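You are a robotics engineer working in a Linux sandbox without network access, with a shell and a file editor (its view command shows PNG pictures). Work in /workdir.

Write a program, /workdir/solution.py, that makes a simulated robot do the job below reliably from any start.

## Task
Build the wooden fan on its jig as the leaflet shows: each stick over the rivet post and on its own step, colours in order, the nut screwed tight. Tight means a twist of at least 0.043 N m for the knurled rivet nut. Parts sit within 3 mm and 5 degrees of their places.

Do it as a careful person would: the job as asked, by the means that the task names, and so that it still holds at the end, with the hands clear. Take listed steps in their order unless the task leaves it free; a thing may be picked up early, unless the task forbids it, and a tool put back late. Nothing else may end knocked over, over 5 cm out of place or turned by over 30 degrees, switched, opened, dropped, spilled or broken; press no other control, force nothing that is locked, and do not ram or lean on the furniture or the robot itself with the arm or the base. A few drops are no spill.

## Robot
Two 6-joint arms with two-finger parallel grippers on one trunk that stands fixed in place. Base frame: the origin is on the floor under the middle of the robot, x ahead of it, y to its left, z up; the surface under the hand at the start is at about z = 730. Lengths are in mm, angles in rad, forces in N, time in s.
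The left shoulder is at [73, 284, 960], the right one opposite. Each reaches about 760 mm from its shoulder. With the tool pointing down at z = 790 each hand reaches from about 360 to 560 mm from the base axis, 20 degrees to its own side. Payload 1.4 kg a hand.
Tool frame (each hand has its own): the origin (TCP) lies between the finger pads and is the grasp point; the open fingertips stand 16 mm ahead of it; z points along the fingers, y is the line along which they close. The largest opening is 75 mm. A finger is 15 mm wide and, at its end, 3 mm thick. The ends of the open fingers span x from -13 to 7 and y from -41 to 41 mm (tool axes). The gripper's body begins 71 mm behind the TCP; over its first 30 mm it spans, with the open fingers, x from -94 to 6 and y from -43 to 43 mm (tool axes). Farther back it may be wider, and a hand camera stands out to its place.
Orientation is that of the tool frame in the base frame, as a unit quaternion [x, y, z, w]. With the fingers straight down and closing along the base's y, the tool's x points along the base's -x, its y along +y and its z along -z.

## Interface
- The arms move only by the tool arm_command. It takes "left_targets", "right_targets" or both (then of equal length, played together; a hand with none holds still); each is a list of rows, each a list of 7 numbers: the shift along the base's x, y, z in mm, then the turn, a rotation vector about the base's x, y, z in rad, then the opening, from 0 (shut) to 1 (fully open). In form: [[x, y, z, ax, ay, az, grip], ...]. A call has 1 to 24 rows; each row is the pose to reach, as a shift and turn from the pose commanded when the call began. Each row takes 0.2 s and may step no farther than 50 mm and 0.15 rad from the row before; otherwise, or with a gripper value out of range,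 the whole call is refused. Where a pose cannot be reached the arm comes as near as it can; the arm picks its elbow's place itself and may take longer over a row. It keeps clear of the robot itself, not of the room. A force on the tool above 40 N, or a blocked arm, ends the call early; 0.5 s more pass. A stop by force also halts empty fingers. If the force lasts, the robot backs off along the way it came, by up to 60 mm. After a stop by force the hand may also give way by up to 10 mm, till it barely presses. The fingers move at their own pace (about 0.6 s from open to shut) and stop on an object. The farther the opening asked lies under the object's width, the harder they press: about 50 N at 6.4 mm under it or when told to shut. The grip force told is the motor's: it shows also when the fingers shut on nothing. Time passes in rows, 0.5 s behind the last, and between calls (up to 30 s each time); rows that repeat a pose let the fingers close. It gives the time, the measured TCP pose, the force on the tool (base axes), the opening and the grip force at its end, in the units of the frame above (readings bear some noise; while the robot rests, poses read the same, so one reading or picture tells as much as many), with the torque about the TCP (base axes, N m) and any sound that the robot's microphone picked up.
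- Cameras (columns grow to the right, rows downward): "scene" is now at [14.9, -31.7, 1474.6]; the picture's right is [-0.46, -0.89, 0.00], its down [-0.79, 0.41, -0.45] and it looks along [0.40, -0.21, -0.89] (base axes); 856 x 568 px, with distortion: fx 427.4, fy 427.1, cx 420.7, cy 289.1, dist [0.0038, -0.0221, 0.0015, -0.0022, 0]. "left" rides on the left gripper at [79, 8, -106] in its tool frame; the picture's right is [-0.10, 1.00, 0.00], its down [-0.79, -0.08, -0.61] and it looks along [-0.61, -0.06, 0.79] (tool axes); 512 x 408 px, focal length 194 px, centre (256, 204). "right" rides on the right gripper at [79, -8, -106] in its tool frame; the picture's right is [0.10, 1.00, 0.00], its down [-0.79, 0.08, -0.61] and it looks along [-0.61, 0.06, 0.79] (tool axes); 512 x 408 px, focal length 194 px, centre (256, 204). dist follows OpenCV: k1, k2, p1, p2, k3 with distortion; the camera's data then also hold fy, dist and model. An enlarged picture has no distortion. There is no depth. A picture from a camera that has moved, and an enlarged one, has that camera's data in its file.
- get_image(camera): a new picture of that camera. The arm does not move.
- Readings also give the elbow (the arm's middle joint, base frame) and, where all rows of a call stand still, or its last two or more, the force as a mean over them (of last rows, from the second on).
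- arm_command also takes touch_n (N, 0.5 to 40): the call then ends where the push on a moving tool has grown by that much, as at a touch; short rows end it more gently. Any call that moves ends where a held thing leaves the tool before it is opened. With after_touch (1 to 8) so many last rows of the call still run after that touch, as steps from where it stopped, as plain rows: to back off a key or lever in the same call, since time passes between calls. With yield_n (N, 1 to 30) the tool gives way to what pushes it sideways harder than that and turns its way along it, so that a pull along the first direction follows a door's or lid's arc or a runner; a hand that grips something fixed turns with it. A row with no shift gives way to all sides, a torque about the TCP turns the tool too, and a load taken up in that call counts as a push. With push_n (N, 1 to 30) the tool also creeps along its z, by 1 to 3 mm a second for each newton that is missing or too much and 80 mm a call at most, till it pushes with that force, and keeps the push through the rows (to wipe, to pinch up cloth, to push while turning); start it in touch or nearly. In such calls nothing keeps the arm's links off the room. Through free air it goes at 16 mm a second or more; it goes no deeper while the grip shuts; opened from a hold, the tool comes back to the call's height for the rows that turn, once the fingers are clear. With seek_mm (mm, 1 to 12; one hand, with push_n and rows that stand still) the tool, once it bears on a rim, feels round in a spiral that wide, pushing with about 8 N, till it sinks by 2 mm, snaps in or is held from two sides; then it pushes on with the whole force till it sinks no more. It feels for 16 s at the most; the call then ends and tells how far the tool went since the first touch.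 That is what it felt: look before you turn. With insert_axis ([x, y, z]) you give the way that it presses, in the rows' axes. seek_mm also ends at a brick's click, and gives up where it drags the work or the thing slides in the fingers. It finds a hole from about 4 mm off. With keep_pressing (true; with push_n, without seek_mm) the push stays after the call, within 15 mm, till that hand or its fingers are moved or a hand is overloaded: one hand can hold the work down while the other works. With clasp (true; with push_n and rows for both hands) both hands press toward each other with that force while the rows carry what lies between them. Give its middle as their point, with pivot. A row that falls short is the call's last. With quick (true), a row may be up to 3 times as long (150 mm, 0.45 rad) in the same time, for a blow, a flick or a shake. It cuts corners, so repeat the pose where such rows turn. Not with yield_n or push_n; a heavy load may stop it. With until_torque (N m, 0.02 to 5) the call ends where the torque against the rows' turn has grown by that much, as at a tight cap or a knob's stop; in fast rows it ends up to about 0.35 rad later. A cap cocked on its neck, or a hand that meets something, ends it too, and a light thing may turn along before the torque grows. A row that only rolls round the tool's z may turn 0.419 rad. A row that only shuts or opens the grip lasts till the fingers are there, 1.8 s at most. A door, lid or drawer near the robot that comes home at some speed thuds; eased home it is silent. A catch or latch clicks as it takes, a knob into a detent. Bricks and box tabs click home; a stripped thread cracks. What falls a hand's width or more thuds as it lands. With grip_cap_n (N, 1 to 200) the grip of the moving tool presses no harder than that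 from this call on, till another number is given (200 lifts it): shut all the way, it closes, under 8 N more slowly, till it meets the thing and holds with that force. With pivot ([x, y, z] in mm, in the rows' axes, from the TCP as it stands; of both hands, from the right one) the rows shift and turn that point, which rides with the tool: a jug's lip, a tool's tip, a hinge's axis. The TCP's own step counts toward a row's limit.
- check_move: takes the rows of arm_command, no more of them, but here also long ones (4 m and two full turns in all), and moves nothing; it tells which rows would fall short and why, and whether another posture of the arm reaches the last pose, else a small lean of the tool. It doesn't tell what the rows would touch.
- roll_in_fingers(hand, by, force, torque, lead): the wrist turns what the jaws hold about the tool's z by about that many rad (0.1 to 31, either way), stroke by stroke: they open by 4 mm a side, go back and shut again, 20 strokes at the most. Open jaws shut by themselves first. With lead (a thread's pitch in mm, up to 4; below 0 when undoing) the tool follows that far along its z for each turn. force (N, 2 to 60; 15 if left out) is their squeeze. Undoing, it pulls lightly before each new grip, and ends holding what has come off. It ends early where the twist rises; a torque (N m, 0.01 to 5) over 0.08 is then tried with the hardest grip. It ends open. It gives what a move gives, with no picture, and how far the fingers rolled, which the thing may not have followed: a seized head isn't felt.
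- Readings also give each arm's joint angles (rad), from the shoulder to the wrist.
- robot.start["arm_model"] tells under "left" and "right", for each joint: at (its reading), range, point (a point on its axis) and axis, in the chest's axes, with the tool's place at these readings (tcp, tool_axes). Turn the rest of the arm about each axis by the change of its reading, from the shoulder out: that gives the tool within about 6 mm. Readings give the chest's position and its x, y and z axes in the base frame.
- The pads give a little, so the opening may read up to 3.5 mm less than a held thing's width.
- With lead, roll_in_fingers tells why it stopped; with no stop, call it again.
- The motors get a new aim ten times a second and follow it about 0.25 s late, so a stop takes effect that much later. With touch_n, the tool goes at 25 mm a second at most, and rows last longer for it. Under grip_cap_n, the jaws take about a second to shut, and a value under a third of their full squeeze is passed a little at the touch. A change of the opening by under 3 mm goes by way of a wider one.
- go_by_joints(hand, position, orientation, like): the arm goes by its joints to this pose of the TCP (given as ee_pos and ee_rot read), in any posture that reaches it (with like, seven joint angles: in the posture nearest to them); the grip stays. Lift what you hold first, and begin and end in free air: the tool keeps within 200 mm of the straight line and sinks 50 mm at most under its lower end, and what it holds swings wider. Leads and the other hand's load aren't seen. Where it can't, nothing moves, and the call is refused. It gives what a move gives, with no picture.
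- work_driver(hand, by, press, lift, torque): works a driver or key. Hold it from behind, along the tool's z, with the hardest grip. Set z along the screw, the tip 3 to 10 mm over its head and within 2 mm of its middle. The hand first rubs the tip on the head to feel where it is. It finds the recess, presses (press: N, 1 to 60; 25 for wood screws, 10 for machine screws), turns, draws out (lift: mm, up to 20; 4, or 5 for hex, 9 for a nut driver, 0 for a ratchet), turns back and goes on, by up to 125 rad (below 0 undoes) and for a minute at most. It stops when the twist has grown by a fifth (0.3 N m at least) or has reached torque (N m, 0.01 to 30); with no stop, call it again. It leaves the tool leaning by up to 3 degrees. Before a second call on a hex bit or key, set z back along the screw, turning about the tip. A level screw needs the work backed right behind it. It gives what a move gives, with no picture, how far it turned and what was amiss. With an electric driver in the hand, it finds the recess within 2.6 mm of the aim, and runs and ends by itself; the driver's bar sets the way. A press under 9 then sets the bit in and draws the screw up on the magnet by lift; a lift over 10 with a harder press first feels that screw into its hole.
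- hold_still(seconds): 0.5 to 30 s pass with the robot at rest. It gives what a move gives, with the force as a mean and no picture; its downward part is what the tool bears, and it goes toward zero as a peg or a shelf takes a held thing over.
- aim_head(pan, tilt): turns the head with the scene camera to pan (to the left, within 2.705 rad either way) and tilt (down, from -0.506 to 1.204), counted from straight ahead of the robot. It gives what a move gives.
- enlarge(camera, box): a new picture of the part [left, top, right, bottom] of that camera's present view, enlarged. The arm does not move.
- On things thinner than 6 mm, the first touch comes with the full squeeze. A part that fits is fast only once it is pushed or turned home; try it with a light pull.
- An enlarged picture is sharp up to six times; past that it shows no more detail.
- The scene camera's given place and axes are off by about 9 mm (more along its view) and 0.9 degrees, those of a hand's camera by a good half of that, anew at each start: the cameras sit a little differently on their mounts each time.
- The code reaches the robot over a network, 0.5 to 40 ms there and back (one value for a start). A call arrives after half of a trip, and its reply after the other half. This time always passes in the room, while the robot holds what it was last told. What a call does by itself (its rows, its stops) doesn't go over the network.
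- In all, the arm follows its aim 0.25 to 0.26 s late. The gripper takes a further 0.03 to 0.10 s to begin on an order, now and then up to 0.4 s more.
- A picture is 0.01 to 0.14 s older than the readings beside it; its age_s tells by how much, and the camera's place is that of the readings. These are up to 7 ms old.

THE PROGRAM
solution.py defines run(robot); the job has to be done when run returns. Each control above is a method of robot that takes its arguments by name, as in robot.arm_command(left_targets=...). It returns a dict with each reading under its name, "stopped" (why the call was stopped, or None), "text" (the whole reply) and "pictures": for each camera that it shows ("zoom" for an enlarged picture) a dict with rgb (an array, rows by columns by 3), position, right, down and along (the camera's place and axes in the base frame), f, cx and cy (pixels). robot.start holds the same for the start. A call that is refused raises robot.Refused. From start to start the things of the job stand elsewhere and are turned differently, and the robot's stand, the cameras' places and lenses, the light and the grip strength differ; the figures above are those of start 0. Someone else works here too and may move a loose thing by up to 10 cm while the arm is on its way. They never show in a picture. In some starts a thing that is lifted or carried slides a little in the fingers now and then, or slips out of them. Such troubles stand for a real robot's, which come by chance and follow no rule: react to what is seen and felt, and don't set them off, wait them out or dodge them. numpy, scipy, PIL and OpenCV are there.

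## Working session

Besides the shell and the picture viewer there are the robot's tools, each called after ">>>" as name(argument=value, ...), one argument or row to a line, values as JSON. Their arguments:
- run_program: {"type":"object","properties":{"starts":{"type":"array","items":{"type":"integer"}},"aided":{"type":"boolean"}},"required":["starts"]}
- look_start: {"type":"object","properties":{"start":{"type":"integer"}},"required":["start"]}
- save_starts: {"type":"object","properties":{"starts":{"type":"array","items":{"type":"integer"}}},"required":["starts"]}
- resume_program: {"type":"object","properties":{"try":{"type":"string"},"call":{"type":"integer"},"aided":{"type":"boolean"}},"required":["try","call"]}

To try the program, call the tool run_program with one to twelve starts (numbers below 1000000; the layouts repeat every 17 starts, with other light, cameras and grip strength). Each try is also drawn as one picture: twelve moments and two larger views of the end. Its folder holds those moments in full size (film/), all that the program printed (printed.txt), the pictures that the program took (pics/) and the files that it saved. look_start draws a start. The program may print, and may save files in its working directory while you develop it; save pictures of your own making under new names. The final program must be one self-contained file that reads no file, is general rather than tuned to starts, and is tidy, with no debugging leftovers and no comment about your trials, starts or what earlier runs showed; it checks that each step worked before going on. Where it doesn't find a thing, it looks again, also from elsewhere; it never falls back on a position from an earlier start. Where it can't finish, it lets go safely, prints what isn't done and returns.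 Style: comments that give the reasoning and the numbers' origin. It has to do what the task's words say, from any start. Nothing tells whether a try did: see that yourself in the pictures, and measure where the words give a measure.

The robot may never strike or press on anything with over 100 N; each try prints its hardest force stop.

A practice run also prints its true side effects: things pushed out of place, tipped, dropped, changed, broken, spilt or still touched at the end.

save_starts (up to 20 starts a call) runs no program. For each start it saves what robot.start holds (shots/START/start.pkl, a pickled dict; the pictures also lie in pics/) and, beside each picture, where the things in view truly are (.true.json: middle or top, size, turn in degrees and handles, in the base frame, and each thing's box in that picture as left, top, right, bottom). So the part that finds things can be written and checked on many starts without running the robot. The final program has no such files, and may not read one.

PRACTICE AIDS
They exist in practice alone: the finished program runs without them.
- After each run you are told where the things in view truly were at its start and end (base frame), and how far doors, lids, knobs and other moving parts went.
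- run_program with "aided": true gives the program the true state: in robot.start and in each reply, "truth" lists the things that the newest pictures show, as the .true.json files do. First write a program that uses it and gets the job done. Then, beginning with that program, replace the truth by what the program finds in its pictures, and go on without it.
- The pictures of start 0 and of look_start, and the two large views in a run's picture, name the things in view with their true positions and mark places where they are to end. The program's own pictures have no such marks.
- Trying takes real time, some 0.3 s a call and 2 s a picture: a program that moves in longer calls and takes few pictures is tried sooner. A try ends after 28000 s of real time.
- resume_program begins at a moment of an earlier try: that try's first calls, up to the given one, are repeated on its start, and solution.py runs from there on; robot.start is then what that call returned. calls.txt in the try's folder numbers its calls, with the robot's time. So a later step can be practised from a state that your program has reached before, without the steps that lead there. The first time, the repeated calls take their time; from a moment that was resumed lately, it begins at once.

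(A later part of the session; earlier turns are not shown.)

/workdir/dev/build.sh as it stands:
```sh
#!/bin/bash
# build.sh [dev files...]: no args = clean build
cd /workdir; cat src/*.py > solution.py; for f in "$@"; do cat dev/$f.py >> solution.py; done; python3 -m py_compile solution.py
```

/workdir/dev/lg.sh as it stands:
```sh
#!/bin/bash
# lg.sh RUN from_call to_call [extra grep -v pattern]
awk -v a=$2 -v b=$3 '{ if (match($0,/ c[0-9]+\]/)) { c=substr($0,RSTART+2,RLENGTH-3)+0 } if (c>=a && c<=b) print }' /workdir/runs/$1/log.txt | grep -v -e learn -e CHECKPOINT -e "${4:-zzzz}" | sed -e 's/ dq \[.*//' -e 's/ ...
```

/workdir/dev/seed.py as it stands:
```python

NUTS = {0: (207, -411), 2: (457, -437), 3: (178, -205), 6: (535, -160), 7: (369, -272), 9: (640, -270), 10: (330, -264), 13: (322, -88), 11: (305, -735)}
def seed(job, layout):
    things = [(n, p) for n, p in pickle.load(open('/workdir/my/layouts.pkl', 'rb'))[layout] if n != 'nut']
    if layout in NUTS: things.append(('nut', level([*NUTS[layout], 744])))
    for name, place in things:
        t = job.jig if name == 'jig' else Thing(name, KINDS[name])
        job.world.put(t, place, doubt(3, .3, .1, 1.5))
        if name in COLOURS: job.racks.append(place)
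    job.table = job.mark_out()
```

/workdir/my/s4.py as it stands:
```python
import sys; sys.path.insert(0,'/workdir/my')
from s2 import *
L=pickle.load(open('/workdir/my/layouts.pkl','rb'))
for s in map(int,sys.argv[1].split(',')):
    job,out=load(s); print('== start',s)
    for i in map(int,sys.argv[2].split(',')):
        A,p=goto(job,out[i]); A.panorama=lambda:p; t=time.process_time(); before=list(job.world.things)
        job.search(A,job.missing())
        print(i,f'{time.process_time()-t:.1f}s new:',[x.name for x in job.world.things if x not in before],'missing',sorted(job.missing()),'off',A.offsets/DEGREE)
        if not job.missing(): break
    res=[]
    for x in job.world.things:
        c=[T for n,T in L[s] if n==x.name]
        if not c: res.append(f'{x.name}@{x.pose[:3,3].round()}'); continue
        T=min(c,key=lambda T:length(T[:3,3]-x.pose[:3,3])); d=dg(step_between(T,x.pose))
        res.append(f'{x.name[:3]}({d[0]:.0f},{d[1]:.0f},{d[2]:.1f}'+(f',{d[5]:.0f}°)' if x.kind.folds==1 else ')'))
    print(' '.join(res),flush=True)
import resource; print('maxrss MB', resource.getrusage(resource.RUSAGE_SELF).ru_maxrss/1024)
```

```bash
cd /workdir; dev/lg.sh 031_start126 0 530 | head -70; grep -e swing -e OFFSET -e TROUBLE runs/031_start126/log.txt | awk '/OFFSET/{print} /TROUBLE/{print} /swing/ && $0 ~ /w 1[5-9]/{print}' | sed -e 's/  */ /g' | cut -c1-150
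```

```text
[c499] CALL go_by_joints {'hand': 'right', 'position': [411.6, -19.7, 838.8], 'orientation': [0.252, 0.968, 0.009, -0.01], 'like': [0.576, 0.869, 0.0, 1.152, 1.121, 1.543
[c499] REGAIN [-0.2 -0.49 -0.77 -0.17 0.28 -0.14]
[c499] PLAN 1 1.1 nut [ 358.14 -270.94 759.45] right [0. 0. 0.] [ 0. 0. 54.1] -30 True
[c499] pick right nut 
[c501] fit0 NUT q=0.94 n=212 r=19 [ 1.44 -1.95 -9.38 -0.23 0.05 -3.29]
[c502] settle miss(read) [ 0.37 -0.22 -0.3 -0.22 -0.02 -0.15]
[c503] fit1 NUT q=0.96 n=212 r=7 [-0.59 3.03 -0.49 0.01 0.19 1.76]
[c504] settle miss(read) [-1.66 -0.29 -0.54 0.1 0.37 0.04]
[c505] fit2 NUT q=0.98 n=212 r=5 [ 0.03 -0.33 -0.02 -0.18 0.11 0.45]
[c506] fingers 0 -> 17.3 50.0
[c507] start_nut right 
[c507] arrive right 
[c509] fit3 jig q=0.95 n=388 r=17 [-1.12 1.84 0.45 0.29 0.15 -0.05]
[c510] fit4 NUT q=0.97 n=180 r=3 [ 0.08 -0.11 -0.13 0.19 0.35 0.38]
[c510] in hand [-1.63 -0.06 8.08 0.29 0.11 -0.8 ] 17.3
[c511] fit5 other q=0.97 n=36 r=2 [ 0.58 -0.48 0.01 0.01 0.01 0. ]
[c511] post [ 0.58 -0.48] 0.97 36
[c512] settle miss(read) [ 0.22 -0.04 -0.31 -0.13 0.08 -0.11]
[c513] fit6 jig q=0.97 n=364 r=7 [-0.28 0.32 0.08 0.09 0.03 0.09]
[c513] MISS [ 0.36 -0.16 -0.37 -0.2 0.07 -0.2 ]
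[c514] fit7 NUT q=0.94 n=182 r=3 [ 0.07 -0.02 -0.09 0.13 -0.27 0.07]
[c514] in hand [-1.7 -0.05 8.16 0.04 -0.05 -0.87] 17.3
[c515] settle miss(read) [-0.7 -1.18 -0.44 -0.12 0.05 -0.13]
[c516] fit8 jig q=0.96 n=357 r=5 [-0.07 0.31 0.06 0.03 -0.02 0.1 ]
[c516] MISS [-0.63 -1.47 -0.49 -0.14 0.08 -0.23]
[c517] settle miss(read) [ 0.39 -0.23 0.2 -0.04 0.05 -0.09]
[c518] fit9 jig q=0.96 n=364 r=5 [-0.21 -0.1 0.05 -0.07 0.11 -0.02]
[c518] MISS [ 0.48 -0.2 0.15 0.04 -0.06 -0.07]
[c519] sink miss(read) [-0.14 0.37 5.25 0.3 -0. 0.04] F [1.4, 0.4, 5.8]
[c519] truth [('post', [417.0, -25.0, 760.0], -90.0, 0)]
[c520] let_go right jig
[c521] fingers 26.5 -> 26.5 0.0
[c523] fit10 jig q=0.97 n=399 r=8 [ 1.76 -2.03 1.26 -0.01 -0.16 -0.14]
[c524] fit11 NUT q=0.74 n=424 r=4 [0.46 0.62 1.36 0.05 0.04 0.29]
[c524] OFFSET nut [0.46 0.62 1.36 0.05 0.04 0.29] 54.1
[c524] tighten right nut 
[c526] fit12 jig q=0.89 n=379 r=16 [-0.57 -0.39 0.48 0.06 0.03 0.18]
[c527] settle miss(read) [ 0.92 -0.39 1.78 0.05 -0.3 0.01]
[c528] fit13 jig q=0.93 n=360 r=7 [-0.96 1.41 0.25 0.23 0.16 0.04]
[c529] fit14 NUT q=0.89 n=398 r=4 [-0.17 0.45 0.79 0.16 0.01 0.52]
[c529] OFFSET nut [-0.17 0.45 0.79 0.16 0.01 0.52] 54.1
[c530] swing 398 480 twist -0.05 w 29.6 F [2.1, 1.8, -1.9] miss [-0.55 -3.06 -4.86 -0.6 0.48 -0.2 ]
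[c530] truth [('post', [417.0, -25.0, 760.0], -91.0, 0)]
[ 731.6 c524] OFFSET nut [0.46 0.62 1.36 0.05 0.04 0.29] 54.1
[ 739.4 c529] OFFSET nut [-0.17 0.45 0.79 0.16 0.01 0.52] 54.1
[ 752.1 c533] swing 480 315 twist 0.05 w 17.0 F [3.0, 2.3, 0.2] miss [ 1.43 0.68 -3.88 -0.39 -0.1 0.34]
[ 757.6 c537] OFFSET nut [-0.35 0.12 -0.12 0.19 0.02 -0.45] 54.73565000038236
[ 770.3 c541] swing 480 315 twist 0.04 w 17.7 F [3.1, 2.2, -0.3] miss [ 0.38 0.31 -5.74 -0.13 0.2 0.64]
[ 775.3 c545] OFFSET nut [-0.32 -0.09 -0.51 0.21 0.04 -0.64] 54.63685022489541
[ 788.0 c549] swing 480 315 twist 0.04 w 17.7 F [4.1, 2.3, -0.2] miss [ 0.34 -0.06 -5.08 -0.29 -0.05 0.48]
[ 793.5 c553] OFFSET nut [-0.17 -0.35 -0.78 0.23 -0.04 -0.16] 54.226828079797855
[ 806.0 c557] swing 480 315 twist 0.09 w 17.0 F [2.8, 2.4, -0.1] miss [ 0.95 -0.51 -4.71 -0.58 -0.03 0.44]
[ 811.5 c561] OFFSET nut [-0.17 -0.3 -0.55 0.23 0.05 -0.67] 53.60327601676317
[ 824.0 c565] swing 480 315 twist 0.04 w 17.7 F [3.7, 2.9, -0.1] miss [ 0.84 0.06 -5.1 -0.51 -0.16 0.23]
[ 829.5 c569] OFFSET nut [-0.12 -0.51 -0.82 0.2 -0.05 -0.47] 53.16435822448398
[ 842.1 c573] swing 480 315 twist 0.05 w 17.3 F [3.0, 2.2, 0.2] miss [ 0.63 -0.48 -4.33 -0.43 -0.21 0.3 ]
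[ 847.5 c577] OFFSET nut [-0.12 -0.51 -0.56 0.16 -0.1 0.32] 52.505704086923735
[ 860.1 c581] swing 480 315 twist 0.05 w 16.7 F [2.8, 1.3, -0.5] miss [ 0.8 -0.95 -5.11 -0.41 -0.02 0.3 ]
[ 865.2 c585] OFFSET nut [-0.16 -0.51 -0.45 0.23 -0.03 -0.58] 52.05504397503122
[ 877.8 c589] swing 480 315 twist 0.05 w 17.7 F [2.1, 1.3, -0.8] miss [ 0.13 -0.23 -5.9 -0.39 0.05 0.4 ]
[ 882.9 c593] OFFSET nut [-0.2 -0.63 -0.68 0.19 -0.06 -0.33] 51.6982709248335
[ 895.4 c597] swing 480 315 twist 0.01 w 17.3 F [3.8, 1.7, -0.9] miss [ 0.34 -1.17 -5.26 -0.66 0.03 0.36]
[ 900.5 c601] OFFSET nut [-0.17 -0.59 -0.59 0.17 -0.03 0.74] 51.15166285352421
[ 913.0 c605] swing 480 315 twist 0.03 w 17.0 F [3.4, 2.5, -0.8] miss [ 0.37 -0.84 -4.98 -0.42 -0.06 0.5 ]
[ 918.5 c609] OFFSET nut [-0.1 -0.66 -0.63 0.18 -0.07 0.05] 50.68296375564523
[ 931.0 c613] swing 480 315 twist 0.06 w 18.0 F [3.0, 2.0, 0.3] miss [ 0.91 0.31 -4.82 -0.32 0.19 0.46]
[ 936.5 c617] OFFSET nut [-0.11 -0.7 -0.72 0.18 -0.07 0.42] 50.18001673736169
[ 949.0 c621] swing 480 315 twist 0.04 w 17.0 F [2.9, 2.6, -0.3] miss [ 0.53 -1.21 -5.26 -0.5 0.05 0.54]
[ 954.3 c625] OFFSET nut [-0.12 -0.66 -0.35 0.2 -0.06 -0.42] 49.60104506977035
[ 961.1 c628] swing 426 369 twist 0.04 w 17.7 F [3.3, 2.0, 3.2] miss [ 1.74 -1.56 2.3 -0.25 -0.34 0.37]
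[ 964.8 c632] OFFSET nut [-0.1 -0.7 -0.16 0.2 -0.04 0.46] 49.31968335598185
[ 971.6 c635] swing 426 369 twist 0.05 w 17.7 F [0.5, 1.0, 0.5] miss [-0.7 -1.9 0.18 -0.48 0.07 0.44]
[ 974.9 c639] OFFSET nut [-0.09 -0.63 -0.22 0.15 -0.05 0.41] 49.1902452435754
[ 981.7 c642] swing 426 369 twist 0.05 w 16.7 F [1.1, 1.3, 0.7] miss [ 1.61 -1.83 0.82 -0.16 -0.36 0.45]
[ 985.5 c646] OFFSET nut [-0.14 -0.64 -0.29 0.2 -0.06 0.11] 49.016223609223324
[ 992.5 c649] swing 426 369 twist 0.19 w 17.7 F [2.3, 0.4, 0.4] miss [ 2. -2.23 1.59 -0.58 -0.48 1.49]
[ 995.8 c653] OFFSET nut [-0.1 -0.6 -0.08 0.22 -0.07 -0.38] 48.78690725079103
[1002.6 c656] swing 426 369 twist 0.21 w 17.7 F [3.0, 1.8, 4.0] miss [ 3.23 -1.93 1.35 -0.46 -0.84 1.56]
[1005.9 c660] OFFSET nut [-0.15 -0.48 -0.03 0.2 -0.05 -0.26] 48.72159272600661
[1012.6 c663] swing 426 369 twist 0.26 w 17.7 F [2.4, 1.8, 1.2] miss [ 3.02 -1.8 2.31 -0.43 -0.8 1.39]
[1015.9 c667] OFFSET nut [-0.06 -0.5 -0.03 0.2 -0.02 -0.34] 48.69586023100776
```

```bash
cd /workdir; ls runs | tail -4
grep -e swing runs/027_start126/log.txt | sed -e 's/  */ /g' | cut -c1-130 | sed -n 4,9p;  grep -e swing runs/031_start126/log.txt | sed -e 's/  */ /g' | cut -c1-130 | sed -n 4,9p; cat my/p1.py
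```

```text
028_start126
029_start126
030_start126
031_start126
[ 817.9 c607] swing 398 480 twist -0.01 w 28.9 F [2.0, 1.9, -0.6] miss [ 0.41 -0.73 -3.2 -0.49 0.43 -0.31]
[ 826.7 c610] swing 480 315 twist 0.03 w 17.7 F [4.5, 3.5, 0.2] miss [ 0.93 -0.15 -3.31 -0.49 -0.42 0.11]
[ 832.0 c612] swing 315 398 twist -0.02 w 28.9 F [-1.2, -1.2, 0.6] miss [-0.86 -0.64 4.52 0.19 -0.11 -0.25]
[ 836.0 c615] swing 398 480 twist -0.03 w 28.9 F [3.0, 1.4, -1.1] miss [-0.45 -1.1 -3.84 -0.51 0.5 -0.33]
[ 845.3 c618] swing 480 315 twist 0.01 w 17.7 F [4.1, 3.0, 0.0] miss [ 0.78 -0.51 -3.41 -0.74 -0.25 0.33]
[ 850.8 c620] swing 315 398 twist -0.04 w 28.9 F [-2.5, -3.2, 0.4] miss [-0.21 -0.18 4.51 0.17 -0.05 -0.23]
[ 761.5 c538] swing 398 480 twist -0.01 w 29.9 F [3.7, 2.3, 0.0] miss [-0.05 -2.09 -6.03 -0.47 0.31 -0.48]
[ 770.3 c541] swing 480 315 twist 0.04 w 17.7 F [3.1, 2.2, -0.3] miss [ 0.38 0.31 -5.74 -0.13 0.2 0.64]
[ 775.3 c543] swing 315 398 twist -0.05 w 29.6 F [-1.6, -1.0, -0.5] miss [-1.62 -1.84 1.35 -0.27 0.22 -0.26]
[ 779.4 c546] swing 398 480 twist -0.01 w 29.6 F [2.3, 1.0, -1.8] miss [-0.5 -2.35 -5.62 -0.42 0.48 -0.18]
[ 788.0 c549] swing 480 315 twist 0.04 w 17.7 F [4.1, 2.3, -0.2] miss [ 0.34 -0.06 -5.08 -0.29 -0.05 0.48]
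[ 793.5 c551] swing 315 398 twist -0.04 w 29.6 F [-1.9, -1.4, -0.4] miss [-1.46 -2. 0.5 -0.41 0.18 -0.29]
import sys; sys.path.insert(0,'/workdir/dev')
from v import *
import time
class R: pass
exec(open('/workdir/dev/seed.py').read())
r=R(); r.start=pickle.load(open('/workdir/shots/0/start.pkl','rb'))
def desc(g): 
    y=abs(yaw_of(g@DOWN))>1; return ('R' if y else '')+('' if abs(g[2,2])>.9999 else f"({np.degrees(np.arcsin(g[0,2]))*(-1 if y else 1):.0f},{np.degrees(np.arcsin(g[2,1])):.0f})")
t0=time.time()
for s in (map(int,sys.argv[1:]) if sys.argv[1:] else range(17)):
    job=Job(r); seed(job,s); out=[]
    while job.to_do and job.loose(job.to_do[0][0]) and len(out)<30:
        cost,t,a,g,e,d=job.choose(); cost=job.plan_for(t,job.to_do[0][1])[0]
        out.append(f"{t.name[:2]}{a.side[0].upper()}{cost:.0f}{desc(g) if t.kind.folds==1 or t.name=='nut' else ''}"+('' if d else f'>{e[0,3]:.0f},{e[1,3]:.0f},{yaw_of(e)/DEGREE:.0f}'))
        if t.name=='nut': out.append(f'y{yaw_of(t.pose@g@DOWN)/DEGREE:.0f}')
        t.pose=e
        if d: t.carrier=job.jig
    a,g,f,l=best_stroke(job.arms,job.jig.pose@level(55*Z)); out.append(f'| {a.side} {desc(g)} {f/DEGREE:.0f} {l/DEGREE:.0f}')
    print(s,' '.join(out))
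print(time.time()-t0)
```

```bash
cd /workdir; (timeout 280 python3 my/s4.py 0 2,1,5,6,0,3 2>&1 | tail -12 | cut -c1-220) & (timeout 280 python3 my/p1.py 3 9 11 2>&1 | tail -5 | cut -c1-260); wait; cat dev/seed.py
```

```text
== start 0
2 4.1s new: ['orange', 'red', 'orange', 'blue', 'blue', 'guard', 'red', 'yellow', 'guard', 'green', 'yellow', 'green', 'jig', 'washer', 'post'] missing ['nut', 'washer'] off [-0.11  0.12  0.06  1.81  0.62  0.1 ]
1 3.1s new: ['washer'] missing ['nut'] off [ 0.72 -0.17  0.02  2.45  0.54 -1.36]
5 1.9s new: [] missing ['nut'] off [ 0.08 -0.66 -1.34 -4.05 -1.46  1.78]
6 2.2s new: [] missing ['nut'] off [ 1.05 -0.63 -1.57 -3.43 -2.19  1.46]
0 1.7s new: [] missing ['nut'] off [ 0.49  0.28  0.95  1.46  0.31 -1.68]
3 2.4s new: ['yellow', 'nut'] missing [] off [ 0.68  0.38  1.11  1.17  0.43 -1.59]
ora(-7,1,0.4,2°) red(-7,2,0.1,2°) ora(13,1,-0.1,2°) blu(-7,3,-0.0,2°) blu(12,2,0.1,2°) gua(-7,5,-0.3,2°) red(12,4,0.2,2°) gua(12,6,0.1,2°) gre(-7,7,-0.3,2°) yel(11,7,0.3,2°) gre(11,9,0.0,2°) jig(6,1,-0.6,2°) was(17,1,-0.
maxrss MB 334.41796875
3 poL6 waR5 guR6(8,10) reR4(0,10) orR4(-8,5) yeR3(-8,5) grR9>313,-53,0 grL1 blL1 blR10R(16,0) grL3 yeL1 orL2(-8,0) reL2(-8,0) guL5(-8,-5) waL1 nuR11(-31,0) y-15 | left  510 345
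9 poL8 waL2 guL2(-8,0) reL2(-8,0) orL2(-8,-5) yeL9(-8,5)>310,147,-80 yeL2(8,0) grL14(-8,15)>310,147,-80 grL3(8,0) blL7(8,-5) blR2(8,0) grR4(0,10) yeR2(0,5) orR1 reR1 guR1 waR2 nuR22(32,0) y0 | right (8,0) 480 315
11 poL9 waL8>230,-69,0 waR11 guL15R(8,10) reL5(-8,-5) orL6(-8,-10) yeL13(0,-10) grL20R(-8,10) blL16(8,-15) blR1 grR2(0,5) yeR1 orR1 reR1 guR1 waR1 nuR7(-11,0) y45 | right  465 300
50.60602855682373

NUTS = {0: (207, -411), 2: (457, -437), 3: (178, -205), 6: (535, -160), 7: (369, -272), 9: (640, -270), 10: (330, -264), 13: (322, -88), 11: (305, -735)}
def seed(job, layout):
    things = [(n, p) for n, p in pickle.load(open('/workdir/my/layouts.pkl', 'rb'))[layout] if n != 'nut']
    if layout in NUTS: things.append(('nut', level([*NUTS[layout], 744])))
    for name, place in things:
        t = job.jig if name == 'jig' else Thing(name, KINDS[name])
        job.world.put(t, place, doubt(3, .3, .1, 1.5))
        if name in COLOURS: job.racks.append(place)
    job.table = job.mark_out()
```

```bash
cd /workdir; dev/build.sh wrap && cp -r src my/src_ctx7a && echo built
```

```text
built
```

>>> run_program(
  starts=[136,137,138,139,140,141,142,143,144,145,147,149],
)

```text
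start 136: the program ran to its end; ended at 510 s after 446 calls; force stops 0; side effects: none; picture: runs/032_start136/film.png
truly, at the start (base frame, mm): fan jig middle [395.0, -225.0, 755.0], turned -90.0 degrees; rivet post middle [223.0, -230.0, 756.0], turned 2.0 degrees; pearl washer middle [255.0, 130.0, 750.0], turned -90.0 degrees; pearl washer middle [272.0, -588.0, 750.0], turned -86.0 degrees; fan guard stick middle [443.0, -520.0, 750.0], turned -86.0 degrees; red fan stick middle [347.0, 74.0, 749.0], turned -90.0 degrees; orange fan stick middle [317.0, -530.0, 749.0], turned -86.0 degrees; yellow fan stick middle [473.0, 74.0, 749.0], turned -90.0 degrees; green fan stick middle [527.0, -514.0, 749.0], turned -86.0 degrees; blue fan stick middle [389.0, 74.0, 749.0], turned -90.0 degrees; blue fan stick middle [359.0, -526.0, 749.0], turned -86.0 degrees; green fan stick middle [515.0, 74.0, 749.0], turned -90.0 degrees; yellow fan stick middle [485.0, -517.0, 749.0], turned -86.0 degrees; orange fan stick middle [305.0, 74.0, 749.0], turned -90.0 degrees; red fan stick middle [401.0, -523.0, 749.0], turned -86.0 degrees; fan guard stick middle [431.0, 74.0, 750.0], turned -90.0 degrees
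truly, at the end (base frame, mm): fan jig middle [397.0, -226.0, 755.0], turned -90.0 degrees; rivet post middle [319.0, -227.0, 760.0], turned 90.0 degrees; pearl washer middle [255.0, 130.0, 750.0], turned -90.0 degrees; pearl washer middle [319.0, -226.0, 744.0], turned -77.0 degrees; fan guard stick middle [348.0, -152.0, 748.0], turned 69.0 degrees; red fan stick middle [364.0, -160.0, 751.0], turned 56.0 degrees; orange fan stick middle [317.0, -529.0, 749.0], turned -86.0 degrees; yellow fan stick middle [473.0, 74.0, 749.0], turned -90.0 degrees; green fan stick middle [527.0, -514.0, 749.0], turned -86.0 degrees; blue fan stick middle [389.0, 74.0, 749.0], turned -90.0 degrees; blue fan stick middle [359.0, -526.0, 749.0], turned -86.0 degrees; green fan stick middle [515.0, 74.0, 749.0], turned -90.0 degrees; yellow fan stick middle [485.0, -517.0, 749.0], turned -86.0 degrees; orange fan stick middle [377.0, -172.0, 753.0], turned 44.0 degrees; red fan stick middle [401.0, -523.0, 749.0], turned -86.0 degrees; fan guard stick middle [431.0, 74.0, 750.0], turned -90.0 degrees
Setback: the orange is not where it was.
Setback: the orange is not where it was.
Setback: the orange is not where it was.
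Setback: the orange is not where it was.
Setback: the orange is not where it was.
Setback: the orange is not where it was.
Setback: the orange is not where it was.
Setback: the orange is not where it was.
Setback: the orange is not where it was.
Not done: fit the orange, fit the yellow, fit the green, fit the blue, fit the blue, fit the green, fit the yellow, fit the orange, fit the red, fit the guard, fit the washer, fit the nut, tighten the nut.

start 137: the program ran to its end; ended at 662 s after 553 calls; force stops 0; side effects: none; picture: runs/032_start137/film.png
truly, at the start (base frame, mm): fan jig middle [395.0, -75.0, 755.0], turned -90.0 degrees; rivet post middle [288.0, 415.0, 756.0], turned 174.0 degrees; pearl washer middle [255.0, 280.0, 750.0], turned -90.0 degrees; pearl washer middle [255.0, -416.0, 750.0], turned -99.0 degrees; fan guard stick middle [437.0, -388.0, 750.0], turned -99.0 degrees; red fan stick middle [347.0, 224.0, 749.0], turned -90.0 degrees; orange fan stick middle [313.0, -369.0, 749.0], turned -99.0 degrees; yellow fan stick middle [473.0, 224.0, 749.0], turned -90.0 degrees; green fan stick middle [520.0, -401.0, 749.0], turned -99.0 degrees; blue fan stick middle [389.0, 224.0, 749.0], turned -90.0 degrees; blue fan stick middle [354.0, -375.0, 749.0], turned -99.0 degrees; green fan stick middle [515.0, 224.0, 749.0], turned -90.0 degrees; yellow fan stick middle [479.0, -394.0, 749.0], turned -99.0 degrees; orange fan stick middle [305.0, 224.0, 749.0], turned -90.0 degrees; red fan stick middle [396.0, -382.0, 749.0], turned -99.0 degrees; fan guard stick middle [431.0, 224.0, 750.0], turned -90.0 degrees
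truly, at the end (base frame, mm): fan jig middle [395.0, -75.0, 755.0], turned -90.0 degrees; pearl washer middle [255.0, -416.0, 750.0], turned -99.0 degrees; fan guard stick middle [346.0, -1.0, 748.0], turned 69.0 degrees; red fan stick middle [361.0, -9.0, 750.0], turned 57.0 degrees; orange fan stick middle [313.0, -369.0, 749.0], turned -99.0 degrees; yellow fan stick middle [386.0, -34.0, 755.0], turned 31.0 degrees; green fan stick middle [393.0, -101.0, 764.0], turned -18.0 degrees; blue fan stick middle [397.0, -67.0, 759.0], turned 7.0 degrees; blue fan stick middle [397.0, -84.0, 762.0], turned -6.0 degrees; green fan stick middle [393.0, -50.0, 757.0], turned 19.0 degrees; yellow fan stick middle [386.0, -117.0, 766.0], turned -31.0 degrees; orange fan stick middle [375.0, -20.0, 753.0], turned 44.0 degrees; red fan stick middle [396.0, -382.0, 749.0], turned -99.0 degrees; fan guard stick middle [431.0, 224.0, 750.0], turned -90.0 degrees; knurled rivet nut middle [183.0, -468.0, 737.0], turned 141.0 degrees; washer board middle [392.0, -381.0, 742.0], turned -99.0 degrees
Setback: the orange is not where it was.
Setback: the orange is not where it was.
Setback: the orange is not where it was.
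Setback: the orange is not where it was.
Setback: the orange is not where it was.
Setback: the orange is not where it was.
Setback: the orange is not where it was.
Setback: the orange is not where it was.
Setback: the orange is not where it was.
Not done: fit the orange, fit the red, fit the guard, fit the washer, fit the nut, tighten the nut.

start 138: the program ran to its end; ended at 938 s after 622 calls; force stops 0; side effects: none; picture: runs/032_start138/film.png
truly, at the start (base frame, mm): fan jig middle [495.0, -25.0, 755.0], turned -90.0 degrees; rivet post middle [550.0, 433.0, 756.0], turned 70.0 degrees; pearl washer middle [355.0, 330.0, 750.0], turned -90.0 degrees; pearl washer middle [351.0, -373.0, 750.0], turned -89.0 degrees; fan guard stick middle [526.0, -316.0, 750.0], turned -89.0 degrees; red fan stick middle [447.0, 274.0, 749.0], turned -90.0 degrees; orange fan stick middle [400.0, -318.0, 749.0], turned -89.0 degrees; yellow fan stick middle [573.0, 274.0, 749.0], turned -90.0 degrees; green fan stick middle [610.0, -314.0, 749.0], turned -89.0 degrees; blue fan stick middle [489.0, 274.0, 749.0], turned -90.0 degrees; blue fan stick middle [442.0, -317.0, 749.0], turned -89.0 degrees; green fan stick middle [615.0, 274.0, 749.0], turned -90.0 degrees; yellow fan stick middle [568.0, -315.0, 749.0], turned -89.0 degrees; orange fan stick middle [405.0, 274.0, 749.0], turned -90.0 degrees; red fan stick middle [484.0, -317.0, 749.0], turned -89.0 degrees; fan guard stick middle [531.0, 274.0, 750.0], turned -90.0 degrees
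truly, at the end (base frame, mm): fan jig middle [495.0, -25.0, 755.0], turned -90.0 degrees; rivet post middle [417.0, -25.0, 760.0], turned 88.0 degrees; pearl washer middle [417.0, -25.0, 744.0], turned -60.0 degrees; pearl washer middle [416.0, -25.0, 776.0], turned -110.0 degrees; fan guard stick middle [446.0, -100.0, 773.0], turned -68.0 degrees; red fan stick middle [461.0, 42.0, 750.0], turned 56.0 degrees; orange fan stick middle [475.0, -80.0, 768.0], turned -44.0 degrees; yellow fan stick middle [485.0, 17.0, 755.0], turned 31.0 degrees; green fan stick middle [493.0, 1.0, 757.0], turned 18.0 degrees; blue fan stick middle [497.0, -16.0, 759.0], turned 6.0 degrees; blue fan stick middle [497.0, -33.0, 761.0], turned -6.0 degrees; green fan stick middle [493.0, -50.0, 764.0], turned -19.0 degrees; yellow fan stick middle [485.0, -66.0, 766.0], turned -31.0 degrees; orange fan stick middle [475.0, 31.0, 753.0], turned 44.0 degrees; red fan stick middle [461.0, -92.0, 770.0], turned -56.0 degrees; fan guard stick middle [446.0, 51.0, 748.0], turned 69.0 degrees

start 139: the program ran to its end; ended at 3929 s after 2561 calls; force stops 1, the hardest at 40 N; side effects: none; picture: runs/032_start139/film.png
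truly, at the start (base frame, mm): fan jig middle [335.0, 89.0, 755.0], turned -179.0 degrees; rivet post middle [419.0, 545.0, 756.0], turned 45.0 degrees; pearl washer middle [255.0, 430.0, 750.0], turned -90.0 degrees; pearl washer middle [273.0, -261.0, 750.0], turned -84.0 degrees; fan guard stick middle [442.0, -188.0, 750.0], turned -84.0 degrees; red fan stick middle [347.0, 374.0, 749.0], turned -90.0 degrees; orange fan stick middle [317.0, -201.0, 749.0], turned -84.0 degrees; yellow fan stick middle [473.0, 374.0, 749.0], turned -90.0 degrees; green fan stick middle [526.0, -178.0, 749.0], turned -84.0 degrees; blue fan stick middle [389.0, 374.0, 749.0], turned -90.0 degrees; blue fan stick middle [359.0, -197.0, 749.0], turned -84.0 degrees; green fan stick middle [515.0, 374.0, 749.0], turned -90.0 degrees; yellow fan stick middle [484.0, -183.0, 749.0], turned -84.0 degrees; orange fan stick middle [305.0, 374.0, 749.0], turned -90.0 degrees; red fan stick middle [400.0, -192.0, 749.0], turned -84.0 degrees; fan guard stick middle [431.0, 374.0, 750.0], turned -90.0 degrees
truly, at the end (base frame, mm): fan jig middle [336.0, 92.0, 755.0], turned -179.0 degrees; rivet post middle [335.0, 170.0, 760.0], turned -1.0 degrees; pearl washer middle [335.0, 170.0, 744.0], turned -169.0 degrees; pearl washer middle [335.0, 170.0, 776.0], turned -165.0 degrees; fan guard stick middle [411.0, 142.0, 748.0], turned -20.0 degrees; red fan stick middle [269.0, 124.0, 770.0], turned -145.0 degrees; orange fan stick middle [392.0, 113.0, 753.0], turned -45.0 degrees; yellow fan stick middle [295.0, 100.0, 766.0], turned -120.0 degrees; green fan stick middle [311.0, 94.0, 764.0], turned -108.0 degrees; blue fan stick middle [345.0, 90.0, 759.0], turned -83.0 degrees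; blue fan stick middle [327.0, 90.0, 761.0], turned -95.0 degrees; green fan stick middle [362.0, 94.0, 757.0], turned -70.0 degrees; yellow fan stick middle [378.0, 102.0, 755.0], turned -57.0 degrees; orange fan stick middle [281.0, 111.0, 768.0], turned -132.0 degrees; red fan stick middle [403.0, 127.0, 750.0], turned -33.0 degrees; fan guard stick middle [261.0, 139.0, 773.0], turned -157.0 degrees
Setback: the post does not go in.
Setback: the post does not go in.
Setback: the left arm fell short: stopped in row 15 (left hand): the force on the tool passed its limit at 40 N (the readings are from after the stop); the commanded pose is now the measured one.
Setback: the post does not go in.
Setback: the post does not go in.
Setback: the post does not go in.
Setback: the post does not go in.
Setback: the washer does not go in.
Setback: the guard does not go in.
Setback: the post is not seen in its socket.
Setback: the post is not seen in its socket.
Setback: the post is not seen in its socket.
Setback: the yellow does not go in.
Setback: the left arm does not reach there.
Setback: the washer does not go in.

start 140: the program ran to its end; ended at 968 s after 702 calls; force stops 0; side effects: none; picture: runs/032_start140/film.png
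truly, at the start (base frame, mm): fan jig middle [335.0, -138.0, 755.0], turned -94.0 degrees; rivet post middle [231.0, 201.0, 756.0], turned 54.0 degrees; pearl washer middle [296.0, 228.0, 750.0], turned -88.0 degrees; pearl washer middle [307.0, -492.0, 750.0], turned -90.0 degrees; fan guard stick middle [483.0, -437.0, 750.0], turned -90.0 degrees; red fan stick middle [390.0, 175.0, 749.0], turned -88.0 degrees; orange fan stick middle [357.0, -438.0, 749.0], turned -90.0 degrees; yellow fan stick middle [516.0, 179.0, 749.0], turned -88.0 degrees; green fan stick middle [567.0, -437.0, 749.0], turned -90.0 degrees; blue fan stick middle [432.0, 177.0, 749.0], turned -88.0 degrees; blue fan stick middle [399.0, -437.0, 749.0], turned -90.0 degrees; green fan stick middle [558.0, 180.0, 749.0], turned -88.0 degrees; yellow fan stick middle [525.0, -437.0, 749.0], turned -90.0 degrees; orange fan stick middle [348.0, 174.0, 749.0], turned -88.0 degrees; red fan stick middle [441.0, -437.0, 749.0], turned -90.0 degrees; fan guard stick middle [474.0, 178.0, 750.0], turned -88.0 degrees
truly, at the end (base frame, mm): fan jig middle [335.0, -138.0, 755.0], turned -94.0 degrees; rivet post middle [257.0, -132.0, 760.0], turned 83.0 degrees; pearl washer middle [257.0, -131.0, 744.0], turned -44.0 degrees; pearl washer middle [257.0, -132.0, 776.0], turned -111.0 degrees; fan guard stick middle [280.0, -209.0, 773.0], turned -73.0 degrees; red fan stick middle [307.0, -68.0, 750.0], turned 52.0 degrees; orange fan stick middle [310.0, -192.0, 768.0], turned -48.0 degrees; yellow fan stick middle [329.0, -95.0, 755.0], turned 27.0 degrees; green fan stick middle [331.0, -163.0, 764.0], turned -23.0 degrees; blue fan stick middle [337.0, -129.0, 759.0], turned 2.0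 degrees; blue fan stick middle [336.0, -147.0, 761.0], turned -11.0 degrees; green fan stick middle [335.0, -112.0, 757.0], turned 14.0 degrees; yellow fan stick middle [323.0, -178.0, 766.0], turned -36.0 degrees; orange fan stick middle [320.0, -81.0, 753.0], turned 39.0 degrees; red fan stick middle [297.0, -202.0, 770.0], turned -60.0 degrees; fan guard stick middle [292.0, -59.0, 748.0], turned 64.0 degrees

start 141: the program ran to its end; ended at 1268 s after 1077 calls; force stops 0; side effects: none; picture: runs/032_start141/film.png
truly, at the start (base frame, mm): fan jig middle [520.0, 16.0, 755.0], turned -98.0 degrees; rivet post middle [320.0, 139.0, 756.0], turned 142.0 degrees; pearl washer middle [339.0, 381.0, 750.0], turned -88.0 degrees; pearl washer middle [341.0, -348.0, 750.0], turned -92.0 degrees; fan guard stick middle [519.0, -301.0, 750.0], turned -92.0 degrees; red fan stick middle [432.0, 328.0, 749.0], turned -88.0 degrees; orange fan stick middle [393.0, -296.0, 749.0], turned -92.0 degrees; yellow fan stick middle [558.0, 331.0, 749.0], turned -88.0 degrees; green fan stick middle [603.0, -305.0, 749.0], turned -92.0 degrees; blue fan stick middle [474.0, 329.0, 749.0], turned -88.0 degrees; blue fan stick middle [435.0, -298.0, 749.0], turned -92.0 degrees; green fan stick middle [600.0, 332.0, 749.0], turned -88.0 degrees; yellow fan stick middle [561.0, -303.0, 749.0], turned -92.0 degrees; orange fan stick middle [390.0, 327.0, 749.0], turned -88.0 degrees; red fan stick middle [477.0, -299.0, 749.0], turned -92.0 degrees; fan guard stick middle [516.0, 330.0, 750.0], turned -88.0 degrees
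truly, at the end (base frame, mm): fan jig middle [520.0, 16.0, 755.0], turned -98.0 degrees; rivet post middle [443.0, 27.0, 760.0], turned 170.0 degrees; pearl washer middle [443.0, 27.0, 776.0], turned -57.0 degrees; fan guard stick middle [461.0, -51.0, 773.0], turned -77.0 degrees; red fan stick middle [497.0, 87.0, 750.0], turned 48.0 degrees; orange fan stick middle [493.0, -36.0, 768.0], turned -52.0 degrees; yellow fan stick middle [517.0, 59.0, 755.0], turned 24.0 degrees; green fan stick middle [515.0, -9.0, 764.0], turned -27.0 degrees; blue fan stick middle [524.0, 24.0, 759.0], turned -2.0 degrees; blue fan stick middle [521.0, 7.0, 761.0], turned -14.0 degrees; green fan stick middle [522.0, 42.0, 757.0], turned 11.0 degrees; yellow fan stick middle [505.0, -24.0, 766.0], turned -39.0 degrees; orange fan stick middle [508.0, 74.0, 753.0], turned 36.0 degrees; red fan stick middle [478.0, -45.0, 770.0], turned -64.0 degrees; fan guard stick middle [483.0, 97.0, 748.0], turned 61.0 degrees; knurled rivet nut middle [443.0, 27.0, 787.0], turned 150.0 degrees
Setback: the left arm fell short: stopped in row 4 (left hand): the held thing left the tool; the commanded pose is now the measured one.
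Setback: the nut is not where it was.
Setback: the nut is not where it was.

start 142: the program ran to its end; ended at 1151 s after 1151 calls; force stops 0; side effects: none; picture: runs/032_start142/film.png
truly, at the start (base frame, mm): fan jig middle [450.0, 37.0, 755.0], turned -5.0 degrees; rivet post middle [325.0, 468.0, 756.0], turned -91.0 degrees; pearl washer middle [355.0, 380.0, 750.0], turned -90.0 degrees; pearl washer middle [336.0, -348.0, 750.0], turned -93.0 degrees; fan guard stick middle [514.0, -303.0, 750.0], turned -93.0 degrees; red fan stick middle [447.0, 324.0, 749.0], turned -90.0 degrees; orange fan stick middle [388.0, -297.0, 749.0], turned -93.0 degrees; yellow fan stick middle [573.0, 324.0, 749.0], turned -90.0 degrees; green fan stick middle [598.0, -307.0, 749.0], turned -93.0 degrees; blue fan stick middle [489.0, 324.0, 749.0], turned -90.0 degrees; blue fan stick middle [430.0, -299.0, 749.0], turned -93.0 degrees; green fan stick middle [615.0, 324.0, 749.0], turned -90.0 degrees; yellow fan stick middle [556.0, -305.0, 749.0], turned -93.0 degrees; orange fan stick middle [405.0, 324.0, 749.0], turned -90.0 degrees; red fan stick middle [472.0, -301.0, 749.0], turned -93.0 degrees; fan guard stick middle [531.0, 324.0, 750.0], turned -90.0 degrees
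truly, at the end (base frame, mm): fan jig middle [450.0, 37.0, 755.0], turned -5.0 degrees; pearl washer middle [446.0, -41.0, 785.0], turned 75.0 degrees; fan guard stick middle [371.0, -5.0, 752.0], turned 154.0 degrees; red fan stick middle [515.0, -2.0, 774.0], turned 29.0 degrees; orange fan stick middle [393.0, 22.0, 757.0], turned 129.0 degrees; yellow fan stick middle [491.0, 24.0, 770.0], turned 54.0 degrees; green fan stick middle [424.0, 38.0, 761.0], turned 104.0 degrees; blue fan stick middle [459.0, 38.0, 765.0], turned 79.0 degrees; blue fan stick middle [442.0, 39.0, 763.0], turned 92.0 degrees; green fan stick middle [476.0, 33.0, 768.0], turned 66.0 degrees; yellow fan stick middle [408.0, 31.0, 759.0], turned 116.0 degrees; orange fan stick middle [505.0, 13.0, 772.0], turned 42.0 degrees; red fan stick middle [380.0, 9.0, 754.0], turned 142.0 degrees; fan guard stick middle [522.0, -18.0, 777.0], turned 17.0 degrees; knurled rivet nut middle [447.0, -42.0, 798.0], turned 12.0 degrees; washer board middle [468.0, -300.0, 742.0], turned -93.0 degrees
Setback: the jig is not where it was.
Setback: not found: jig.
Setback: not found: jig.
dev stop

start 143: the program ran to its end; ended at 547 s after 413 calls; force stops 0; side effects: none; picture: runs/032_start143/film.png
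truly, at the start (base frame, mm): fan jig middle [495.0, -25.0, 755.0], turned -90.0 degrees; rivet post middle [307.0, 129.0, 756.0], turned 171.0 degrees; pearl washer middle [359.0, 338.0, 750.0], turned -92.0 degrees; pearl washer middle [343.0, -406.0, 750.0], turned -95.0 degrees; fan guard stick middle [523.0, -368.0, 750.0], turned -95.0 degrees; red fan stick middle [448.0, 280.0, 749.0], turned -92.0 degrees; orange fan stick middle [397.0, -356.0, 749.0], turned -95.0 degrees; yellow fan stick middle [574.0, 275.0, 749.0], turned -92.0 degrees; green fan stick middle [607.0, -375.0, 749.0], turned -95.0 degrees; blue fan stick middle [490.0, 278.0, 749.0], turned -92.0 degrees; blue fan stick middle [439.0, -360.0, 749.0], turned -95.0 degrees; green fan stick middle [616.0, 273.0, 749.0], turned -92.0 degrees; yellow fan stick middle [565.0, -371.0, 749.0], turned -95.0 degrees; orange fan stick middle [407.0, 281.0, 749.0], turned -92.0 degrees; red fan stick middle [481.0, -364.0, 749.0], turned -95.0 degrees; fan guard stick middle [532.0, 276.0, 750.0], turned -92.0 degrees
truly, at the end (base frame, mm): fan jig middle [495.0, -25.0, 755.0], turned -90.0 degrees; rivet post middle [417.0, -25.0, 760.0], turned -90.0 degrees; pearl washer middle [343.0, -406.0, 750.0], turned -95.0 degrees; fan guard stick middle [523.0, -368.0, 750.0], turned -95.0 degrees; red fan stick middle [462.0, 42.0, 750.0], turned 56.0 degrees; orange fan stick middle [397.0, -356.0, 749.0], turned -95.0 degrees; yellow fan stick middle [486.0, 17.0, 755.0], turned 31.0 degrees; green fan stick middle [623.0, -379.0, 745.0], turned -112.0 degrees; blue fan stick middle [497.0, -16.0, 759.0], turned 6.0 degrees; blue fan stick middle [497.0, -34.0, 762.0], turned -7.0 degrees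; green fan stick middle [493.0, 1.0, 757.0], turned 19.0 degrees; yellow fan stick middle [565.0, -371.0, 749.0], turned -95.0 degrees; orange fan stick middle [475.0, 30.0, 753.0], turned 44.0 degrees; red fan stick middle [481.0, -364.0, 749.0], turned -95.0 degrees; fan guard stick middle [446.0, 50.0, 748.0], turned 69.0 degrees; knurled rivet nut middle [369.0, -272.0, 747.0], turned 40.0 degrees
Setback: the left arm fell short: stopped in row 11 (left hand): the held thing left the tool; the commanded pose is now the measured one.
Setback: the green is not where it was.
Setback: the green is not where it was.
Setback: neither arm can bring the green to its place.
Setback: neither arm can bring the green to its place.
Setback: neither arm can bring the green to its place.
Setback: neither arm can bring the green to its place.
Setback: neither arm can bring the green to its place.
Setback: neither arm can bring the green to its place.
Setback: neither arm can bring the green to its place.
Not done: fit the green, fit the yellow, fit the orange, fit the red, fit the guard, fit the washer, fit the nut, tighten the nut.

start 144: the program ran to its end; ended at 1450 s after 913 calls; force stops 0; side effects: none; picture: runs/032_start144/film.png
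truly, at the start (base frame, mm): fan jig middle [395.0, -125.0, 755.0], turned -90.0 degrees; rivet post middle [552.0, -36.0, 756.0], turned 1.0 degrees; pearl washer middle [244.0, 241.0, 750.0], turned -92.0 degrees; pearl washer middle [255.0, -480.0, 750.0], turned -90.0 degrees; fan guard stick middle [431.0, -426.0, 750.0], turned -90.0 degrees; red fan stick middle [334.0, 183.0, 749.0], turned -92.0 degrees; orange fan stick middle [305.0, -426.0, 749.0], turned -90.0 degrees; yellow fan stick middle [460.0, 179.0, 749.0], turned -92.0 degrees; green fan stick middle [515.0, -426.0, 749.0], turned -90.0 degrees; blue fan stick middle [376.0, 182.0, 749.0], turned -92.0 degrees; blue fan stick middle [347.0, -426.0, 749.0], turned -90.0 degrees; green fan stick middle [502.0, 178.0, 749.0], turned -92.0 degrees; yellow fan stick middle [473.0, -426.0, 749.0], turned -90.0 degrees; orange fan stick middle [292.0, 184.0, 749.0], turned -92.0 degrees; red fan stick middle [389.0, -426.0, 749.0], turned -90.0 degrees; fan guard stick middle [418.0, 180.0, 750.0], turned -92.0 degrees
truly, at the end (base frame, mm): fan jig middle [395.0, -125.0, 755.0], turned -90.0 degrees; rivet post middle [317.0, -125.0, 760.0], turned -2.0 degrees; pearl washer middle [317.0, -125.0, 744.0], turned -18.0 degrees; pearl washer middle [316.0, -125.0, 776.0], turned -76.0 degrees; fan guard stick middle [345.0, -200.0, 773.0], turned -69.0 degrees; red fan stick middle [361.0, -58.0, 750.0], turned 56.0 degrees; orange fan stick middle [374.0, -181.0, 768.0], turned -44.0 degrees; yellow fan stick middle [386.0, -83.0, 755.0], turned 32.0 degrees; green fan stick middle [393.0, -151.0, 764.0], turned -18.0 degrees; blue fan stick middle [397.0, -117.0, 759.0], turned 6.0 degrees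; blue fan stick middle [396.0, -134.0, 761.0], turned -7.0 degrees; green fan stick middle [393.0, -99.0, 757.0], turned 19.0 degrees; yellow fan stick middle [385.0, -167.0, 766.0], turned -31.0 degrees; orange fan stick middle [375.0, -69.0, 753.0], turned 44.0 degrees; red fan stick middle [361.0, -191.0, 770.0], turned -56.0 degrees; fan guard stick middle [346.0, -49.0, 748.0], turned 69.0 degrees

start 145: the program ran to its end; ended at 928 s after 1224 calls; force stops 0; side effects: none; picture: runs/032_start145/film.png
truly, at the start (base frame, mm): fan jig middle [495.0, -25.0, 755.0], turned -90.0 degrees; rivet post middle [487.0, 392.0, 756.0], turned 155.0 degrees; pearl washer middle [355.0, 330.0, 750.0], turned -90.0 degrees; pearl washer middle [339.0, -396.0, 750.0], turned -89.0 degrees; fan guard stick middle [514.0, -339.0, 750.0], turned -89.0 degrees; red fan stick middle [447.0, 274.0, 749.0], turned -90.0 degrees; orange fan stick middle [388.0, -341.0, 749.0], turned -89.0 degrees; yellow fan stick middle [573.0, 274.0, 749.0], turned -90.0 degrees; green fan stick middle [598.0, -338.0, 749.0], turned -89.0 degrees; blue fan stick middle [489.0, 274.0, 749.0], turned -90.0 degrees; blue fan stick middle [430.0, -340.0, 749.0], turned -89.0 degrees; green fan stick middle [615.0, 274.0, 749.0], turned -90.0 degrees; yellow fan stick middle [556.0, -339.0, 749.0], turned -89.0 degrees; orange fan stick middle [405.0, 274.0, 749.0], turned -90.0 degrees; red fan stick middle [472.0, -340.0, 749.0], turned -89.0 degrees; fan guard stick middle [531.0, 274.0, 750.0], turned -90.0 degrees
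truly, at the end (base frame, mm): fan jig middle [495.0, -25.0, 755.0], turned -90.0 degrees; rivet post middle [417.0, -25.0, 760.0], turned 179.0 degrees; pearl washer middle [416.0, -25.0, 776.0], turned -122.0 degrees; fan guard stick middle [446.0, -100.0, 773.0], turned -69.0 degrees; red fan stick middle [462.0, 42.0, 750.0], turned 56.0 degrees; orange fan stick middle [475.0, -81.0, 768.0], turned -44.0 degrees; yellow fan stick middle [486.0, 17.0, 755.0], turned 31.0 degrees; green fan stick middle [493.0, -51.0, 764.0], turned -19.0 degrees; blue fan stick middle [496.0, -16.0, 759.0], turned 6.0 degrees; blue fan stick middle [497.0, -34.0, 761.0], turned -6.0 degrees; green fan stick middle [493.0, 1.0, 757.0], turned 19.0 degrees; yellow fan stick middle [486.0, -67.0, 766.0], turned -31.0 degrees; orange fan stick middle [475.0, 30.0, 753.0], turned 43.0 degrees; red fan stick middle [461.0, -92.0, 770.0], turned -56.0 degrees; fan guard stick middle [446.0, 50.0, 748.0], turned 68.0 degrees; knurled rivet nut middle [493.0, 76.0, 758.0], turned 33.0 degrees
Setback: the left arm fell short: stopped in row 5 (left hand): the held thing left the tool; the commanded pose is now the measured one.
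Setback: the green is not where it was.
Setback: the right arm fell short: stopped in row 14 (right hand): the held thing left the tool; the commanded pose is now the measured one.
Setback: the nut is not where it was.
Setback: not found: nut.
Setback: not found: nut.
dev stop

start 147: the program ran to its end; ended at 1024 s after 721 calls; force stops 0; side effects: none; picture: runs/032_start147/film.png
truly, at the start (base frame, mm): fan jig middle [348.0, -218.0, 755.0], turned -96.0 degrees; rivet post middle [208.0, 122.0, 756.0], turned 85.0 degrees; pearl washer middle [255.0, 130.0, 750.0], turned -90.0 degrees; pearl washer middle [231.0, -611.0, 750.0], turned -91.0 degrees; fan guard stick middle [408.0, -560.0, 750.0], turned -91.0 degrees; red fan stick middle [347.0, 74.0, 749.0], turned -90.0 degrees; orange fan stick middle [282.0, -558.0, 749.0], turned -91.0 degrees; yellow fan stick middle [473.0, 74.0, 749.0], turned -90.0 degrees; green fan stick middle [492.0, -561.0, 749.0], turned -91.0 degrees; blue fan stick middle [389.0, 74.0, 749.0], turned -90.0 degrees; blue fan stick middle [324.0, -559.0, 749.0], turned -91.0 degrees; green fan stick middle [515.0, 74.0, 749.0], turned -90.0 degrees; yellow fan stick middle [450.0, -561.0, 749.0], turned -91.0 degrees; orange fan stick middle [305.0, 74.0, 749.0], turned -90.0 degrees; red fan stick middle [366.0, -559.0, 749.0], turned -91.0 degrees; fan guard stick middle [431.0, 74.0, 750.0], turned -90.0 degrees
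truly, at the end (base frame, mm): fan jig middle [348.0, -218.0, 755.0], turned -96.0 degrees; rivet post middle [270.0, -210.0, 760.0], turned 82.0 degrees; pearl washer middle [270.0, -210.0, 744.0], turned -96.0 degrees; pearl washer middle [270.0, -210.0, 776.0], turned -53.0 degrees; fan guard stick middle [291.0, -287.0, 773.0], turned -75.0 degrees; red fan stick middle [321.0, -148.0, 750.0], turned 50.0 degrees; orange fan stick middle [323.0, -271.0, 768.0], turned -49.0 degrees; yellow fan stick middle [343.0, -175.0, 755.0], turned 26.0 degrees; green fan stick middle [343.0, -243.0, 764.0], turned -25.0 degrees; blue fan stick middle [351.0, -210.0, 759.0], turned 1.0 degrees; blue fan stick middle [349.0, -227.0, 761.0], turned -12.0 degrees; green fan stick middle [349.0, -192.0, 757.0], turned 13.0 degrees; yellow fan stick middle [334.0, -258.0, 766.0], turned -37.0 degrees; orange fan stick middle [334.0, -160.0, 753.0], turned 38.0 degrees; red fan stick middle [308.0, -281.0, 770.0], turned -62.0 degrees; fan guard stick middle [307.0, -138.0, 748.0], turned 63.0 degrees
Setback: the right arm fell short: stopped in row 5 (right hand): the arm was blocked (forearm on something outside); the commanded pose is now the measured one.

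start 149: the program ran to its end; ended at 744 s after 978 calls; force stops 0; side effects: none; picture: runs/032_start149/film.png
truly, at the start (base frame, mm): fan jig middle [498.0, -145.0, 755.0], turned -91.0 degrees; rivet post middle [370.0, 308.0, 756.0], turned -106.0 degrees; pearl washer middle [305.0, 230.0, 750.0], turned -90.0 degrees; pearl washer middle [306.0, -497.0, 750.0], turned -94.0 degrees; fan guard stick middle [485.0, -454.0, 750.0], turned -94.0 degrees; red fan stick middle [397.0, 174.0, 749.0], turned -90.0 degrees; orange fan stick middle [359.0, -446.0, 749.0], turned -94.0 degrees; yellow fan stick middle [523.0, 174.0, 749.0], turned -90.0 degrees; green fan stick middle [569.0, -460.0, 749.0], turned -94.0 degrees; blue fan stick middle [439.0, 174.0, 749.0], turned -90.0 degrees; blue fan stick middle [401.0, -448.0, 749.0], turned -94.0 degrees; green fan stick middle [565.0, 174.0, 749.0], turned -90.0 degrees; yellow fan stick middle [527.0, -457.0, 749.0], turned -94.0 degrees; orange fan stick middle [355.0, 174.0, 749.0], turned -90.0 degrees; red fan stick middle [443.0, -451.0, 749.0], turned -94.0 degrees; fan guard stick middle [481.0, 174.0, 750.0], turned -90.0 degrees
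truly, at the end (base frame, mm): fan jig middle [497.0, -145.0, 755.0], turned -90.0 degrees; rivet post middle [398.0, -153.0, 745.0], turned 112.0 degrees; pearl washer middle [305.0, 230.0, 750.0], turned -90.0 degrees; pearl washer middle [306.0, -497.0, 750.0], turned -94.0 degrees; fan guard stick middle [485.0, -454.0, 750.0], turned -94.0 degrees; red fan stick middle [397.0, 174.0, 749.0], turned -90.0 degrees; orange fan stick middle [359.0, -446.0, 749.0], turned -94.0 degrees; yellow fan stick middle [523.0, 174.0, 749.0], turned -90.0 degrees; green fan stick middle [569.0, -460.0, 749.0], turned -94.0 degrees; blue fan stick middle [439.0, 174.0, 749.0], turned -90.0 degrees; blue fan stick middle [401.0, -448.0, 749.0], turned -94.0 degrees; green fan stick middle [565.0, 174.0, 749.0], turned -90.0 degrees; yellow fan stick middle [527.0, -457.0, 749.0], turned -94.0 degrees; orange fan stick middle [355.0, 174.0, 749.0], turned -90.0 degrees; red fan stick middle [443.0, -451.0, 749.0], turned -94.0 degrees; fan guard stick middle [481.0, 174.0, 750.0], turned -90.0 degrees
Setback: the post does not go in.
Setback: the right arm fell short: stopped in row 10 (right hand): the held thing left the tool; the commanded pose is now the measured one.
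Setback: not found: post.
Setback: not found: post.
dev stop
```

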